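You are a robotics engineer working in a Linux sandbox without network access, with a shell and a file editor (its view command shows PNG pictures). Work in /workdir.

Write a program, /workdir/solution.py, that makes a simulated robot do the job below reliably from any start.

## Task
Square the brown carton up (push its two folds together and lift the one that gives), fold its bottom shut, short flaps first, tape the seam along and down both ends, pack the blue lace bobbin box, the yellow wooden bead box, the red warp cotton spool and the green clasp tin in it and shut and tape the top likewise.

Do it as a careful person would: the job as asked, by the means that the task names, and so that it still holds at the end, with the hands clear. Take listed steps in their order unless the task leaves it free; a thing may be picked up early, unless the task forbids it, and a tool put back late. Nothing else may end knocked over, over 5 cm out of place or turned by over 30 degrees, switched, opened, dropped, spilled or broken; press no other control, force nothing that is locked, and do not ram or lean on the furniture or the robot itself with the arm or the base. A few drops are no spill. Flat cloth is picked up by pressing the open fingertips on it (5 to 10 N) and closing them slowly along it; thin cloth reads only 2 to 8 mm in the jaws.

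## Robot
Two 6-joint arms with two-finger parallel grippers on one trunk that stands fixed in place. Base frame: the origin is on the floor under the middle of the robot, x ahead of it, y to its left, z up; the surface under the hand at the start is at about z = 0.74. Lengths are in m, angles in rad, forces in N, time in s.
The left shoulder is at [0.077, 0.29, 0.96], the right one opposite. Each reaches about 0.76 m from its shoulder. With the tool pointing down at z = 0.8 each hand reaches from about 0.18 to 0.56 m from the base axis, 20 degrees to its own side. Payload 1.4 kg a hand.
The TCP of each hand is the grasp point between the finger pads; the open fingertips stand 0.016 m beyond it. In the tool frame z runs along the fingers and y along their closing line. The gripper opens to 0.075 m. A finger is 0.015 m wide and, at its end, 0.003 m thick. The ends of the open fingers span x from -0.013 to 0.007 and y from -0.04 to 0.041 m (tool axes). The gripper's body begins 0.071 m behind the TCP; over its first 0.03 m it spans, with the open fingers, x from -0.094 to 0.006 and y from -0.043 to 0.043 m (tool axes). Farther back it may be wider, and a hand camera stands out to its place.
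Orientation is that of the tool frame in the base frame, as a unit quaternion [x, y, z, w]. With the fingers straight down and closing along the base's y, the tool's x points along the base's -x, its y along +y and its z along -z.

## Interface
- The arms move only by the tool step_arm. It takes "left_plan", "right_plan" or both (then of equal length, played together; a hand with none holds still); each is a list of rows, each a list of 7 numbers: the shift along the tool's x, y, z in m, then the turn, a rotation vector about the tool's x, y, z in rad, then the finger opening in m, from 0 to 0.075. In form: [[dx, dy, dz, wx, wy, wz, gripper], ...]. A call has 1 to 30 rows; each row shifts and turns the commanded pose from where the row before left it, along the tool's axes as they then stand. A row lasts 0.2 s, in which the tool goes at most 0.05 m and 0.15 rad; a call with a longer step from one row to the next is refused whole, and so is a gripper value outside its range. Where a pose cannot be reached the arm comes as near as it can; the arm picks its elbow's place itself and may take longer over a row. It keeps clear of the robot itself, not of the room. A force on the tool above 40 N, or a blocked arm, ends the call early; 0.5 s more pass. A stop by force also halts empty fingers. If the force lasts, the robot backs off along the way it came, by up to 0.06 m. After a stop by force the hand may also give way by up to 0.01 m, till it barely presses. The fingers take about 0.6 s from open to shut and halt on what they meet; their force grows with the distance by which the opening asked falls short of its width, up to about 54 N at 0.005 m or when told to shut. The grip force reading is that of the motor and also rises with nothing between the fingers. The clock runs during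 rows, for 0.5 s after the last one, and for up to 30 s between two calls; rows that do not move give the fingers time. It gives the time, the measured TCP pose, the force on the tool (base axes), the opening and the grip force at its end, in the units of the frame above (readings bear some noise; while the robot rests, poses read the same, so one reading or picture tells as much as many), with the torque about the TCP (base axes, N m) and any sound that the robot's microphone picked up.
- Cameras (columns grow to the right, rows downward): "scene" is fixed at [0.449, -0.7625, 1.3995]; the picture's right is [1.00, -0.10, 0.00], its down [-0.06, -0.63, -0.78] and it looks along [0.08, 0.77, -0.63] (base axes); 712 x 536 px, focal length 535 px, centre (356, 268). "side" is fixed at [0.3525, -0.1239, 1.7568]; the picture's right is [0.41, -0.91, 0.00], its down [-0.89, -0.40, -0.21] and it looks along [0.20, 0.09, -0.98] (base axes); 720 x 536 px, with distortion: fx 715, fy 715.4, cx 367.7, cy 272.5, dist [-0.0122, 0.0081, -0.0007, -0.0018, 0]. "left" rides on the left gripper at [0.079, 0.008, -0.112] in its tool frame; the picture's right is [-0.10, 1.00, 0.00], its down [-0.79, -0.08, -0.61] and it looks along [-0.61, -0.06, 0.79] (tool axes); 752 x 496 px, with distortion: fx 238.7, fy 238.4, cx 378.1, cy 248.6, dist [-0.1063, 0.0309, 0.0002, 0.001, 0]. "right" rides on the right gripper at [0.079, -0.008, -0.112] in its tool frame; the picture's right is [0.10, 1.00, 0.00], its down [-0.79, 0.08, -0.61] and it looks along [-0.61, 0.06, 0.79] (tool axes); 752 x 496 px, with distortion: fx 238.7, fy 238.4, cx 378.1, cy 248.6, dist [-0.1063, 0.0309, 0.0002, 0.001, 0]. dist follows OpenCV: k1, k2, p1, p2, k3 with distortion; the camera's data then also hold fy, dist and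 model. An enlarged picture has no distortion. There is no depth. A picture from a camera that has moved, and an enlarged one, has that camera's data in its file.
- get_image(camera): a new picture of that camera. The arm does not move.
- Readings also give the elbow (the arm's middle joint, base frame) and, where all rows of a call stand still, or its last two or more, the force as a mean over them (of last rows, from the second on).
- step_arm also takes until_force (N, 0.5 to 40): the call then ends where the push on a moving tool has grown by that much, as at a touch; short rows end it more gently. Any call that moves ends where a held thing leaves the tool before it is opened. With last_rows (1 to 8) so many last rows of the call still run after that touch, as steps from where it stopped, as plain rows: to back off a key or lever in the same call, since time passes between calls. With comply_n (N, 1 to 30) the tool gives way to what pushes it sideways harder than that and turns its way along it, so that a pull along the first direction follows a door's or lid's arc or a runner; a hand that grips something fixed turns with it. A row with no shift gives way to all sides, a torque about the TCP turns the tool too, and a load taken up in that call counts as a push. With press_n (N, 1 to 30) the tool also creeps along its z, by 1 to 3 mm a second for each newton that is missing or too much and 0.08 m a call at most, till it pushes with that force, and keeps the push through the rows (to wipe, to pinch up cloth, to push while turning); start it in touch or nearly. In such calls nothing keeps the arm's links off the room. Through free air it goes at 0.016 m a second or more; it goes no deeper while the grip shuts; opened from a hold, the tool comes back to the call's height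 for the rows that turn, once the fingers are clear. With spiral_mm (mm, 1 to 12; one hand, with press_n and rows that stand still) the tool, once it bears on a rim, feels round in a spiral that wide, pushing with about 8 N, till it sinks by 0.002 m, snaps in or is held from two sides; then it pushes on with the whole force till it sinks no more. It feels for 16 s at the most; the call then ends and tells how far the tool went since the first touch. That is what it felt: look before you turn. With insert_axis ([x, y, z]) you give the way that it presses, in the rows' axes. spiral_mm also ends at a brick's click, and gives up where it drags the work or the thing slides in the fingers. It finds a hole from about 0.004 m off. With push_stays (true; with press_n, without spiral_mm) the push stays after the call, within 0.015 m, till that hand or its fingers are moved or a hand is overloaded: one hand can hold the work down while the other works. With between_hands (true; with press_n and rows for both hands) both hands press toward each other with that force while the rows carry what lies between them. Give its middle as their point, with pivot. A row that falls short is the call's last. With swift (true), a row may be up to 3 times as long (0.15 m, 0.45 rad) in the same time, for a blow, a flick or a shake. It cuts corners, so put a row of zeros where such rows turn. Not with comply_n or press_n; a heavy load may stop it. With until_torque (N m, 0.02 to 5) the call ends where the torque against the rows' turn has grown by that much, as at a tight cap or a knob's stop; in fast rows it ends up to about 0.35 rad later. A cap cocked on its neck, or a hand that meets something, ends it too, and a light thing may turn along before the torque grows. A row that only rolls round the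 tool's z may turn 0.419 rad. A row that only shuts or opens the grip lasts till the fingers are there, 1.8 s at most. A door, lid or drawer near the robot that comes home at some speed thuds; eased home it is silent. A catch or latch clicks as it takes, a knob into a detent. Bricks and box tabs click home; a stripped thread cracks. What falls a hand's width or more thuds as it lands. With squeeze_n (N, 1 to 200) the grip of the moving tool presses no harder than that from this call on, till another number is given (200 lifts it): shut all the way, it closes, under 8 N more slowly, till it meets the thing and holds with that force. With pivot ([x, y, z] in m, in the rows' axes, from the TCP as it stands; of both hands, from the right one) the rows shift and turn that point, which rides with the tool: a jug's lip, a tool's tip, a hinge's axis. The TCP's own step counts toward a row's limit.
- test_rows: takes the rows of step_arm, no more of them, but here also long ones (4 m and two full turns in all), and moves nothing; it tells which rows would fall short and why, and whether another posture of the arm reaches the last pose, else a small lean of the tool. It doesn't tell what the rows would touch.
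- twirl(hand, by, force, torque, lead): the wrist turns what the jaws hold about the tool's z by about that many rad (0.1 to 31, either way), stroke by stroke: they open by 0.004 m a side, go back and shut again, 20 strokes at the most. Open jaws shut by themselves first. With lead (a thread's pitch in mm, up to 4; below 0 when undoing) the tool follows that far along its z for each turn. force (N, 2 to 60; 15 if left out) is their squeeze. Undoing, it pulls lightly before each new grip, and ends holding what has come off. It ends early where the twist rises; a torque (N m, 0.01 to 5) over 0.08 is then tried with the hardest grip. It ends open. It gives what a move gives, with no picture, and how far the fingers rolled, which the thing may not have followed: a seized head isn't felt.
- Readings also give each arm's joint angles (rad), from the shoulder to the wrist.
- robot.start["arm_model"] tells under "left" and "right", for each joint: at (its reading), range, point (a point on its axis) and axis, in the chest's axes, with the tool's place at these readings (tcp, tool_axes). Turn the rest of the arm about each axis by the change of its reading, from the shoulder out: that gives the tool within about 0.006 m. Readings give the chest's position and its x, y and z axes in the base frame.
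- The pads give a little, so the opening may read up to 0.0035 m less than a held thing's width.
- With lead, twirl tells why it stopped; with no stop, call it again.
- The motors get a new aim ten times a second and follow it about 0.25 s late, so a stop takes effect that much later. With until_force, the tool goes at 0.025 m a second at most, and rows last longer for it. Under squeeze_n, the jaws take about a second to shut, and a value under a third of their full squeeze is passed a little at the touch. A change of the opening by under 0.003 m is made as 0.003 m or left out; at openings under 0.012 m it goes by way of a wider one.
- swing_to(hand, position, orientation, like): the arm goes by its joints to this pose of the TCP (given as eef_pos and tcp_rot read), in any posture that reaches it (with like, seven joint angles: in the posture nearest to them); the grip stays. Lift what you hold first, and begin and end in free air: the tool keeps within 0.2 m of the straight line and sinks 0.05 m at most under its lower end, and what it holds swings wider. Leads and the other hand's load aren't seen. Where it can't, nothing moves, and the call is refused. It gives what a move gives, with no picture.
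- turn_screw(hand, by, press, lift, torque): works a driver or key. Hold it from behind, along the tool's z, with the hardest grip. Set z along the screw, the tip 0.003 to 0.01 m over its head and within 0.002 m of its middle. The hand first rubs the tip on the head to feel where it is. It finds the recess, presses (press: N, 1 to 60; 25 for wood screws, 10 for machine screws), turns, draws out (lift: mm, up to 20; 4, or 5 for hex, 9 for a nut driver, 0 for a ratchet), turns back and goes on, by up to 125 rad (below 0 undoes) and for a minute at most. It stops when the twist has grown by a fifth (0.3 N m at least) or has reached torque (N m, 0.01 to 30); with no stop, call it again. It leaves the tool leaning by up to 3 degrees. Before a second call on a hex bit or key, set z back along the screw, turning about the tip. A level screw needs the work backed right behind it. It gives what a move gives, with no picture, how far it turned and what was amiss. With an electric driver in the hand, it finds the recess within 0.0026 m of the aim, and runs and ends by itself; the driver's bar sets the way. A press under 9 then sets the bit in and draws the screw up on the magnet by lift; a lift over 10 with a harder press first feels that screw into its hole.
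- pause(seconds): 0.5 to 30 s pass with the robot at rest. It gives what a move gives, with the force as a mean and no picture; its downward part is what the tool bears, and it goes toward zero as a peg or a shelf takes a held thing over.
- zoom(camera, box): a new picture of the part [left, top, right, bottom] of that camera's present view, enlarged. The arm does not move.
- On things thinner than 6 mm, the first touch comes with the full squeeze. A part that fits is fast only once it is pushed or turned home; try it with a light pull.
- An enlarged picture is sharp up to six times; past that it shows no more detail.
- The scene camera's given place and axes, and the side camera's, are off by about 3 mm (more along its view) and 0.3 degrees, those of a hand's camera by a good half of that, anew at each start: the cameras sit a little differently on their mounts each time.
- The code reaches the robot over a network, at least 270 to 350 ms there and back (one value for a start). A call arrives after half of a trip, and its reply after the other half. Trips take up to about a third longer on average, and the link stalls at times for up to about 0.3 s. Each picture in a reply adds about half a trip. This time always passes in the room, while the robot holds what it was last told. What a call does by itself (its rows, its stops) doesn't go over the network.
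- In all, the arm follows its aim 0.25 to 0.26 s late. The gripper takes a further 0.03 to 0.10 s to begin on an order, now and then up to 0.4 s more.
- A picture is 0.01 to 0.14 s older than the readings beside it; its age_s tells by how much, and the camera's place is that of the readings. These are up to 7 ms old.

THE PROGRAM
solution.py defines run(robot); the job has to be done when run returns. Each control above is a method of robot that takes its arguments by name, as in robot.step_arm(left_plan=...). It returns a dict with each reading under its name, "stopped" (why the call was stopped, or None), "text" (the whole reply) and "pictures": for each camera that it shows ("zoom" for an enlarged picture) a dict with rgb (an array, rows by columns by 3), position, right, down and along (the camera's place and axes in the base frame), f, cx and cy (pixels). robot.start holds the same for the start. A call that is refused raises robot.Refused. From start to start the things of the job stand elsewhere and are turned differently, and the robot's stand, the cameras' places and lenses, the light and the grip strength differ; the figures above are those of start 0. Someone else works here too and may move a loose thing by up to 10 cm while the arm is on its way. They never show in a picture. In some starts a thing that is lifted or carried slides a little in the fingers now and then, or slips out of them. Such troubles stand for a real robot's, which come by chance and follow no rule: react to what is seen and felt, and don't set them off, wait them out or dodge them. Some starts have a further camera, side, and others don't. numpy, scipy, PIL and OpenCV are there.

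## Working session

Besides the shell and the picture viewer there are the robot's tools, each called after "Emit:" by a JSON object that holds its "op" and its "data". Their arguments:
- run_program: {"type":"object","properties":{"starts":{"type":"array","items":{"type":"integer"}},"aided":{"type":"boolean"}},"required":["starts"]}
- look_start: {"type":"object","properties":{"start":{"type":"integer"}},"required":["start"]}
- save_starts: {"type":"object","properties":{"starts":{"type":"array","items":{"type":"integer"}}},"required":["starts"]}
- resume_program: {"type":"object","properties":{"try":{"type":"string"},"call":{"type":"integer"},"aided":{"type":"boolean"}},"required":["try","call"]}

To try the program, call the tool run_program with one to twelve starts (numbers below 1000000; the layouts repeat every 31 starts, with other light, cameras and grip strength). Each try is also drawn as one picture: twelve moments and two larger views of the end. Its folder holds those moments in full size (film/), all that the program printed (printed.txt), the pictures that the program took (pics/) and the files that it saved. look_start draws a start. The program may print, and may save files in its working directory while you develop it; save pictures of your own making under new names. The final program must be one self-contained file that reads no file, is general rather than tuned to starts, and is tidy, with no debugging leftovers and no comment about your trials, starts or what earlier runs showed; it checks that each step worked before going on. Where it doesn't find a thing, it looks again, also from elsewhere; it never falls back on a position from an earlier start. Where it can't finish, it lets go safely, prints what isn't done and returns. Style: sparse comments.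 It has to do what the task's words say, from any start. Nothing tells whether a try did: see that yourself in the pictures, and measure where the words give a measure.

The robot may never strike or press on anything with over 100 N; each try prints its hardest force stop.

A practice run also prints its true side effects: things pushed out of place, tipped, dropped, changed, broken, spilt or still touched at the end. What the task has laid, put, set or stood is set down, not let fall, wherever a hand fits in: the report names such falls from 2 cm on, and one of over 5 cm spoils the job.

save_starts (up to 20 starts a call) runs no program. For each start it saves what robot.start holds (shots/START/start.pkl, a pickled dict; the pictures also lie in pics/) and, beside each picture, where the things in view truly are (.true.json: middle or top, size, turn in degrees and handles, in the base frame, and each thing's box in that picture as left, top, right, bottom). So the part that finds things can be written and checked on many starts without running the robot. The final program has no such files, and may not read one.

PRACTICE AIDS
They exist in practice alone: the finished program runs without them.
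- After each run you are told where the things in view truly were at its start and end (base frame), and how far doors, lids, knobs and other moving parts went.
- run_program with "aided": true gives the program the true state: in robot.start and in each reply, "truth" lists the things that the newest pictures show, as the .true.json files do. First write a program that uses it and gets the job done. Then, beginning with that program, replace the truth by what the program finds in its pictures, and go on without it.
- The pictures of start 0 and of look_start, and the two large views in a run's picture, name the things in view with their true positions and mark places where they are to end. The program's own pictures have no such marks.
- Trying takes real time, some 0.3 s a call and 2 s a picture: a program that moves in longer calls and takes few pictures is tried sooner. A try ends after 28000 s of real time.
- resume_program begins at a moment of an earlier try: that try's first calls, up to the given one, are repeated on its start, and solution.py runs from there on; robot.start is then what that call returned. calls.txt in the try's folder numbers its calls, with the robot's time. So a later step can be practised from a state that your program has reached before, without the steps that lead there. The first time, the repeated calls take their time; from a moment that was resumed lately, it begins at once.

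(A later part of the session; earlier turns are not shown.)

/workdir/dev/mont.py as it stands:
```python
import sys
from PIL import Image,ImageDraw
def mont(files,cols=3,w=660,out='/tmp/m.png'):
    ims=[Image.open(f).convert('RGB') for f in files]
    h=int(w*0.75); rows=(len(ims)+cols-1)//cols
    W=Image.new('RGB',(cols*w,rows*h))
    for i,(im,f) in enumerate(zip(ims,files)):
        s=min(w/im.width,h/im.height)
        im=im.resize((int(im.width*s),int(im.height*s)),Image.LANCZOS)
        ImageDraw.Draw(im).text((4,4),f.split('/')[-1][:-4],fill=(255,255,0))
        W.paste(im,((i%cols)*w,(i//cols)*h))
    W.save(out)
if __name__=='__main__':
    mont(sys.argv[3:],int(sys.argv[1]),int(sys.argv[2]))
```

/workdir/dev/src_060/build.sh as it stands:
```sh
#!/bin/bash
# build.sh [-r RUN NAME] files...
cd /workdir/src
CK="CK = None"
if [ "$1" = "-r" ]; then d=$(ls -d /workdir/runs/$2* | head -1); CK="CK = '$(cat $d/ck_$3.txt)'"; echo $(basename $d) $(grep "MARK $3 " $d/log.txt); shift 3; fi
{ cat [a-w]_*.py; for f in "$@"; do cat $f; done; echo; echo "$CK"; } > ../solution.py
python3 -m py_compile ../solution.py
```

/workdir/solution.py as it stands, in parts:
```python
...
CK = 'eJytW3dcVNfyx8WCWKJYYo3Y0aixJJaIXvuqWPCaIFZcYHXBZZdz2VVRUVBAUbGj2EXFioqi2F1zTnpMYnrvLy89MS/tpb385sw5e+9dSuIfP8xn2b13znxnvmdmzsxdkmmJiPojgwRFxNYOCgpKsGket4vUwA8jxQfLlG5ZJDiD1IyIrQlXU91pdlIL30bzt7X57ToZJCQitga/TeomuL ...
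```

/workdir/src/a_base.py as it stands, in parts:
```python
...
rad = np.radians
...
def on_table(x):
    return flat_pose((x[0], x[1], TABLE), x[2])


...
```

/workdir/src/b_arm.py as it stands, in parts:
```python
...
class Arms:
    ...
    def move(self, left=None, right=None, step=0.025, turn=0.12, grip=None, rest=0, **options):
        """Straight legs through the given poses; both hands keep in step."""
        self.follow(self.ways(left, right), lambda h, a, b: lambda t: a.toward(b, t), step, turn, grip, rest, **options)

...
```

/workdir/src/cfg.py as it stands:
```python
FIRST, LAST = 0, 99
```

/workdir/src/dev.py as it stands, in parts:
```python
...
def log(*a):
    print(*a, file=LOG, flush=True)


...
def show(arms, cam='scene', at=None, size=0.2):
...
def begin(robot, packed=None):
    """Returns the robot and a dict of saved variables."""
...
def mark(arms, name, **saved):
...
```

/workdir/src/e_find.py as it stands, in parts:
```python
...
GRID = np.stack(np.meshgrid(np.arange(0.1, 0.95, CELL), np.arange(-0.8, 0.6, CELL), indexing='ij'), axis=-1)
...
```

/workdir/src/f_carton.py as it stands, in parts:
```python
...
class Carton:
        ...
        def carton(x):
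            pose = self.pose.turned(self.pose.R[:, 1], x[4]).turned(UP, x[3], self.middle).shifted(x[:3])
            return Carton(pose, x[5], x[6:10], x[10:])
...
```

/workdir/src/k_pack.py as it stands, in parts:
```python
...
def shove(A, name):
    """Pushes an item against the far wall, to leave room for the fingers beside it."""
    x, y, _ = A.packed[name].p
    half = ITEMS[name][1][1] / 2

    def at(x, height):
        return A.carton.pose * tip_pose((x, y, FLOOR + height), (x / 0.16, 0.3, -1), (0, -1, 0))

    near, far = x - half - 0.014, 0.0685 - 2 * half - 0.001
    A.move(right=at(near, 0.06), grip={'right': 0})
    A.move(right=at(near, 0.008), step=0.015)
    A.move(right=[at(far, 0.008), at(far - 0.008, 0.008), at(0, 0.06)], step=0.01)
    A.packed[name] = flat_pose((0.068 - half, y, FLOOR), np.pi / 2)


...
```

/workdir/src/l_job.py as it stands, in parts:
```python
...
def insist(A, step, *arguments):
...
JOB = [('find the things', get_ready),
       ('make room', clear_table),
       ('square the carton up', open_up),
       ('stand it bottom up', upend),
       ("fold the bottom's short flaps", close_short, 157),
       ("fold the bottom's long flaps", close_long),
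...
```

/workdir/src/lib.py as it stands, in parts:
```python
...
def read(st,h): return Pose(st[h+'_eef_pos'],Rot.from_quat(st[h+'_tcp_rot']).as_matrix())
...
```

View /tmp/m.png

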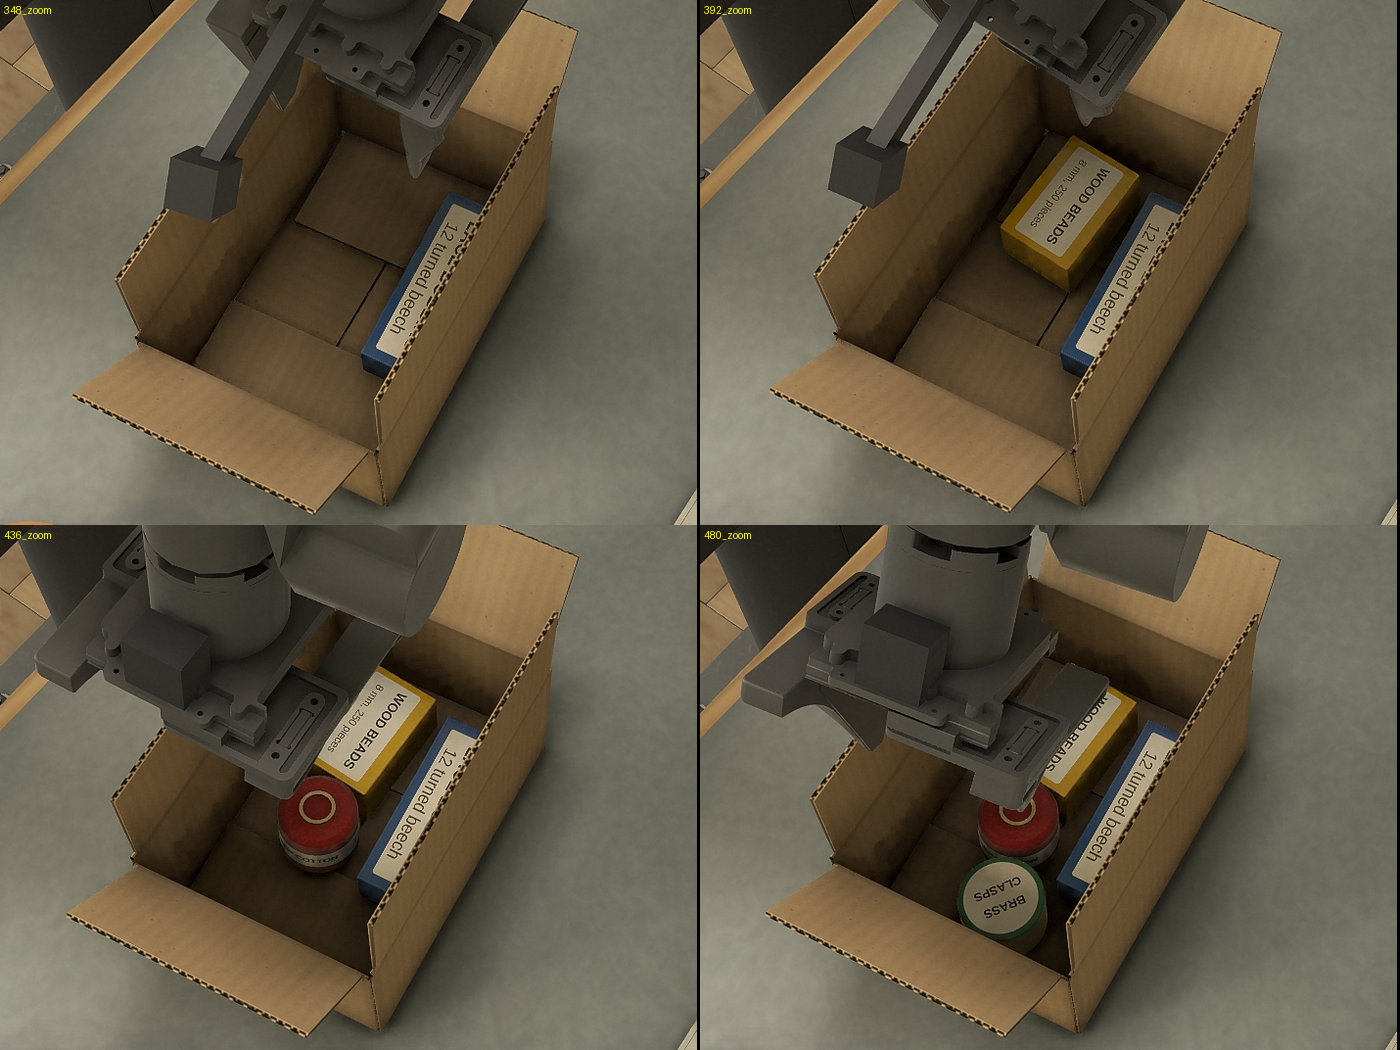

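```bash
cd /workdir/src; python3 - <<'E'
s=open('k_pack.py').read()
s=s.replace("(x / 0.16, 0.3, -1)","(0.1 + 4.5 * x, 0.15, -1)")
s=s.replace('''    A.move(right=at(near, 0.008), step=0.015)
    A.move(right=[at(far, 0.008), at(far - 0.008, 0.008), at(0, 0.06)], step=0.01)''','''    A.move(right=at(near, 0.012), step=0.015)
    A.move(right=[at(far, 0.012), at(far - 0.008, 0.012), at(0, 0.06)], step=0.01)''')
open('k_pack.py','w').write(s)
E
cat > x_t.py <<'E'
def run(robot):
    A, S = begin(robot, CK)
    if A.table is None: A.table = np.ones(GRID.shape[:2]) * ((GRID[..., 0] > 0.26) & (GRID[..., 0] < 0.62))
    A.home = A.home or on_table((0.414, -0.486, rad(10)))
    for k, (what, step, *args) in enumerate(JOB):
        if k <= S.get('k', 13): continue
        log('==== STEP', k, what, 't', A.state['time'])
        try:
            step(A, *args)
        finally:
            show(A, at=A.carton.middle, size=0.22)
        mark(A, f's{k}', k=k)
E
./build.sh -r 068 p3 dev.py x_t.py && python3 fake.py 24
```

```text
068_start24 == MARK p3 call 427
==== STEP 14 fold the top's short flaps t 0.0
==== STEP 15 fold the top's long flaps t 36.2
==== STEP 16 tape the top t 60.99999999999999
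==== STEP 17 put the tape gun back t 146.9
#492 t164 r [340 -517 837] e[-0 0 -0|0 -0 0] F[0 -1 -0] o50.0 ['']
```

Emit:
{"op": "resume_program", "data": {"try": "068_start24", "call": 427, "aided": true}}

```text
start 24: the program ran to its end; ended at 992 s after 105 calls; force stops 0; side effects: none; picture: runs/069_start24/film.png
truly, at the start (base frame, m): brown carton middle [0.395, -0.1, 0.741], turned -90.0 degrees; blue lace bobbin box middle [0.352, 0.221, 0.754], turned -176.0 degrees; brown carton inside top [0.35, -0.1, 0.813], turned -90.0 degrees; yellow wooden bead box middle [0.601, 0.135, 0.758], turned -154.0 degrees; red warp cotton spool middle [0.259, 0.109, 0.761], turned -59.0 degrees; green clasp tin middle [0.489, 0.201, 0.757], turned -168.0 degrees; brown carton left bottom flap middle [0.313, -0.07, 0.747], turned to 0.0 degrees (shut 90.0, open 0.0); brown carton front bottom flap middle [0.31, -0.1, 0.741], turned to 0.0 degrees (shut 90.0, open 0.0); brown carton left wall middle [0.395, -0.07, 0.747], turned to 2.0 degrees (shut 90.0, open 0.0); brown carton back bottom flap middle [0.309, -0.24, 0.75], turned to 0.0 degrees (shut 90.0, open 0.0); brown carton back wall middle [0.395, -0.24, 0.75], turned to 178.0 degrees (shut 90.0, open 0.0); brown carton left top flap middle [0.477, -0.07, 0.747], turned to 0.0 degrees (shut 90.0, open 0.0); brown carton front top flap middle [0.48, -0.1, 0.741], turned to 0.0 degrees (shut 90.0, open 0.0); brown carton back top flap middle [0.48, -0.24, 0.75], turned to 0.0 degrees (shut 90.0, open 0.0); red tape gun middle [0.414, -0.486, 0.769], turned 10.0 degrees; door lever middle [0.089, 0.522, 1.021], turned to -0.0 degrees (shut 0.0, open 40.0)
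truly, at the end (base frame, m): brown carton middle [0.481, -0.108, 0.791], turned -51.0 degrees; red tape gun middle [0.414, -0.492, 0.769], turned 10.0 degrees; brown carton left top flap middle [0.385, -0.101, 0.838], turned to 90.0 degrees (shut 90.0, open 0.0); brown carton left wall middle [0.362, -0.074, 0.791], turned to 89.4 degrees (shut 90.0, open 0.0); brown carton front top flap middle [0.454, -0.13, 0.841], turned to 90.3 degrees (shut 90.0, open 0.0); brown carton back top flap middle [0.398, -0.176, 0.841], turned to 90.1 degrees (shut 90.0, open 0.0); brown carton back wall middle [0.37, -0.198, 0.791], turned to 90.6 degrees (shut 90.0, open 0.0); brown carton right top flap middle [0.467, -0.205, 0.838], turned to 90.0 degrees (shut 90.0, open 0.0); brown carton right wall middle [0.489, -0.232, 0.791], turned to 89.4 degrees (shut 90.0, open 0.0)
truly, parts that move: brown carton left bottom flap turns from 90 (shut) to 0 (open) degrees: 0 at the start, 0 to 91.2 on the way, 89.7 at the end; brown carton front bottom flap turns from 90 (shut) to 0 (open) degrees: 0 at the start, 0 to 90.2 on the way, 90 at the end; brown carton left wall turns from 90 (shut) to 0 (open) degrees: 2 at the start, 2 to 89.4 on the way, 89.4 at the end; brown carton back bottom flap turns from 90 (shut) to 0 (open) degrees: 0 at the start, 0 to 90 on the way, 90 at the end; brown carton back wall turns from 90 (shut) to 0 (open) degrees: 178 at the start, 90.6 to 178 on the way, 90.6 at the end; brown carton left top flap turns from 90 (shut) to 0 (open) degrees: 0 at the start, -36.8 to 140.8 on the way, 90 at the end; brown carton front top flap turns from 90 (shut) to 0 (open) degrees: 0 at the start, -4.9 to 90.4 on the way, 90.3 at the end; brown carton back top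 flap turns from 90 (shut) to 0 (open) degrees: 0 at the start, 0 to 90.3 on the way, 90.1 at the end
```

```bash
cd /workdir; cat runs/069_start24/printed.txt | tail -20 | cut -c1-400; grep -v '^#' runs/069_start24/log.txt | cut -c1-220; python3 dev/mont.py 2 600 runs/069_start24/pics/*zoom*.png
```

```text
==== STEP 14 fold the top's short flaps t 787.1
   carton [ 0.4413 -0.1809  0.1238] [  7.   0.   2.  -3.   1. -36. -43.  87.  87.  95.  95.] 0.71
   TRUE  [ 0.4405 -0.184   0.791 ] 6 bb=90 bt=1 bw=93 fb=90 ft=-1 lb=90 lt=-36 lw=87 rb=90 rt=-44 rw=87
   carton [ 0.4409 -0.1808  0.1241] [  7.   0.   2.  -3.   1. -36. -44.  87.  87.  95.  95.] 0.68
   carton [ 0.4277 -0.1495  0.6819] [39.  0.  2. -2.  0. 89. 88. 87. 87. 95. 95.] 0.78
   TRUE  [ 0.4265 -0.153   0.791 ] 39 bb=90 bt=0 bw=93 fb=90 ft=-1 lb=90 lt=85 lw=87 rb=90 rt=83 rw=87
   flaps [ 1. -1. 90. 90.]
   PIC451 bb=90 bt=0 bw=93 fb=90 ft=-1 lb=90 lt=85 lw=87 rb=90 rt=83 rw=87 carton[0.48, -0.105, 0.791] -51.0 90
== MARK s14 call 452
==== STEP 15 fold the top's long flaps t 835.4
   carton [ 0.4274 -0.1497  0.6809] [39.  0.  2. -2. -0. 90. 89. 87. 87. 95. 95.] 0.78
   TRUE  [ 0.4265 -0.153   0.791 ] 39 bb=90 bt=0 bw=93 fb=90 ft=-1 lb=90 lt=85 lw=87 rb=90 rt=83 rw=87
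   carton [ 0.4279 -0.1494  0.6823] [39.  0.  3. -2. -1. 89. 89. 87. 87. 95. 95.] 0.77
   long tips [array([ 0.0202,  0.0209, -0.0008]), array([-0.0314,  0.022 , -0.0015])]
   carton [ 0.4273 -0.1498  0.6804] [39.  0.  0. 50. 54. 89. 88. 87. 87. 95. 95.] 0.83
   TRUE  [ 0.4255 -0.153   0.791 ] 39 bb=90 bt=53 bw=91 fb=90 ft=50 lb=90 lt=87 lw=89 rb=90 rt=87 rw=89
   flaps [50. 52. 89. 89.]
   PIC473 bt=53 bw=91 fb=90 ft=50 lb=90 lt=87 lw=89 rb=90 rt=87 rw=89 carton[0.481, -0.107, 0.791] -51.0 90 pe gun[0.413, -0.484, 0.769] 58.0 0
== MARK s15 call 474
==== STEP 16 tape the top t 871.9
   carton [ 0.427  -0.1495  0.6812] [39.  0.  0. 50. 54. 89. 89. 87. 87. 95. 95.] 0.82
   TRUE  [ 0.4255 -0.153   0.791 ] 39 bb=90 bt=53 bw=91 fb=90 ft=50 lb=90 lt=87 lw=89 rb=90 rt=87 rw=89
   spot gun [ 0.4162 -0.4815  1.0123] [ 0.415  -0.4822  1.0351] 0.7 123 ([0.413, -0.484, 0.769], 58.0, 0)
   carton [ 0.4276 -0.1498  0.68  ] [39.  0.  0. 49. 52. 89. 89. 87. 87. 95. 95.] 0.84
   roller [   3. -109.  -58.] lean -1 side 1 yaw -1
   roller [ -4. -21.  12.] lean 10 side -0 yaw -1
   roller [  2. 116. -56.] lean 57 side 1 yaw -0
   carton [ 0.4264 -0.1503  0.6811] [39.  0.  1. 87. 86. 89. 89. 87. 87. 95. 95.] 0.8
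   TRUE  [ 0.4255 -0.153   0.791 ] 39 bb=90 bt=90 bw=91 fb=90 ft=90 lb=90 lt=90 lw=89 rb=90 rt=90 rw=89
   taped [0.3176 0.411  0.2824]
   PIC518 bt=90 bw=91 ft=90 lt=90 lw=89 rt=90 rw=89 carton[0.481, -0.108, 0.791] -51.0 90 pe gun[0.413, -0.484, 0.769] 60.0 0
== MARK s16 call 519
==== STEP 17 put the tape gun back t 972.1
   spot gun [ 0.415  -0.4822  1.0351] [ 0.4145 -0.4816  1.0506] 0.63 90 ([0.413, -0.484, 0.769], 60.0, 0)
   spot gun [ 0.414  -0.486   0.1745] [ 0.4163 -0.4904  0.1891] 0.52 69 ([0.414, -0.492, 0.769], 10.0, 0)
   PIC531 bt=90 bw=91 ft=90 lt=90 lw=89 rt=90 rw=89 carton[0.481, -0.108, 0.791] -51.0 90 pe gun[0.414, -0.492, 0.769] 10.0 0
== MARK s17 call 532
```

View /tmp/m.png

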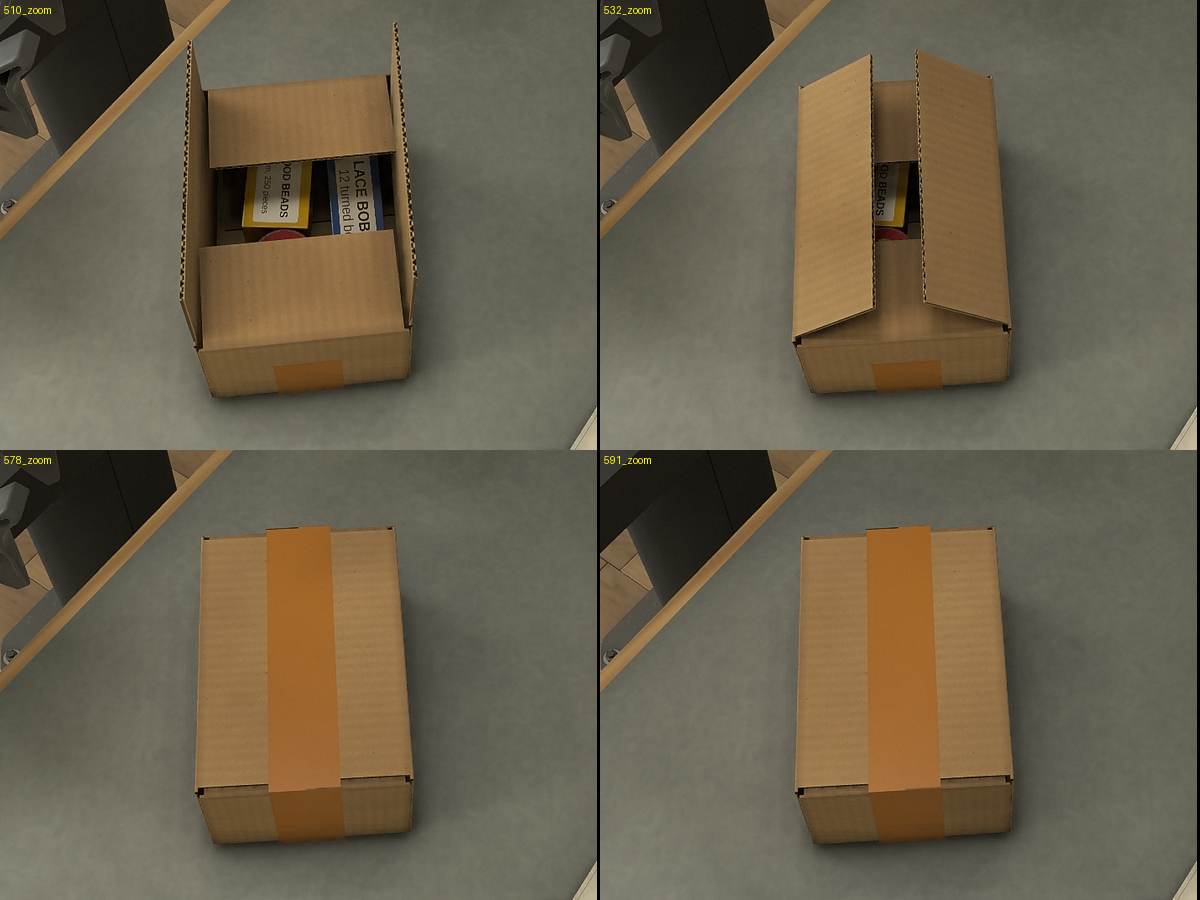

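```bash
cd /workdir/src; cat > x_job.py <<'E'


def run(robot):
    A, S = begin(robot, CK)
    for k, (what, *step) in enumerate(JOB):
        if k <= S.get('k', FIRST - 1):
            continue
        log('==== STEP', k, what, 't', A.state['time'])
        try:
            insist(A, *step)
        except Trouble as trouble:
            print(f'Not done ({trouble}): ' + '; '.join(s[0] for s in JOB[k:]))
            return
        if k in (6, 13, 16):
            show(A, at=A.carton.middle, size=0.22)
        mark(A, f's{k}', k=k)
        if k >= LAST:
            return
E
./build.sh dev.py x_job.py cfg.py && time python3 fake.py 3 | tail -32 | cut -c1-120
```

```text
   !!route right 2 -0.004 [0.037 0.25 ]
   !!route right 2 -0.005 [0.065 0.199]
==== STEP 10 pack the blue lace bobbin box t 365.8499999999999
   plan left blue lace bobbin box [0. 0. 0. 0.] [0.0657 0.015 ] 0.02
   plan right blue lace bobbin box [55. 23. 31. 11.] [0.0529 0.0084] 42.28
   plan left blue lace bobbin box [0. 0. 0. 0.] [0.0657 0.015 ] 0.02
   pack blue lace bobbin box [ 9.  9. -6.  1.] [0.0102 0.0595 0.006  0.015 ] 0.31
   pack blue lace bobbin box [ 9.  9. -6.  1.] [0.0102 0.0595 0.006  0.015 ] 0.31
==== STEP 11 pack the yellow wooden bead box t 420.0999999999996
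   plan left yellow wooden bead box [ 56. -19. -23.   3.] [0.0742 0.0082] 3.56
   plan right yellow wooden bead box [53. -5. -4. -4.] [0.0694 0.0081] 17.21
   plan left yellow wooden bead box [ 56. -19. -23.   3.] [0.0742 0.0082] 3.56
   !!route left 2 0.003 [0.006 0.233]
   pack yellow wooden bead box [-42.  21.   1.  -2.] [ 0.0111 -0.1652 -0.01    0.0462] 0.35
   pack yellow wooden bead box [-42.  21.   1.  -2.] [ 0.0111 -0.1652 -0.01    0.0462] 0.35
==== STEP 12 pack the red warp cotton spool t 471.1999999999995
   plan left red warp cotton spool [ 0.  0.  0. 53.] [0.0649 0.018 ] 0.0
   plan right red warp cotton spool [44.  0.  0.  9.] [0.0643 0.0179] 0.41
   plan left red warp cotton spool [ 0.  0.  0. 53.] [0.0649 0.018 ] 0.0
   pack red warp cotton spool [-74.  10.   1.   1.] [ 0.014  -0.0762 -0.0073 -0.0246] 0.15
   pack red warp cotton spool [-74.  10.   1.   1.] [ 0.014  -0.0762 -0.0073 -0.0246] 0.15
==== STEP 13 pack the green clasp tin t 520.8999999999994
   plan left green clasp tin [ 0.  0.  0. 46.] [0.0635 0.018 ] 0.0
   plan right green clasp tin [ 56.   0.   0. -27.] [0.0673 0.008 ] 1.83
   plan left green clasp tin [ 0.  0.  0. 46.] [0.0635 0.018 ] 0.0
   pack green clasp tin [-23.  31.   6.   4.] [ 0.0113  0.3359  0.0019 -0.0652] 0.51
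   pack green clasp tin [-23.  31.   6.   4.] [ 0.0113  0.3359  0.0019 -0.0652] 0.51
==== STEP 14 fold the top's short flaps t 574.2499999999997
==== STEP 15 fold the top's long flaps t 609.9999999999997
==== STEP 16 tape the top t 633.7499999999995
==== STEP 17 put the tape gun back t 719.8499999999996
#310 t736 r [423 -504 837] e[0 -0 0|0 -0 0] F[0 -0 0] o50.0 ['']
real	1m49.385s
user	1m48.122s
sys	0m0.304s
```

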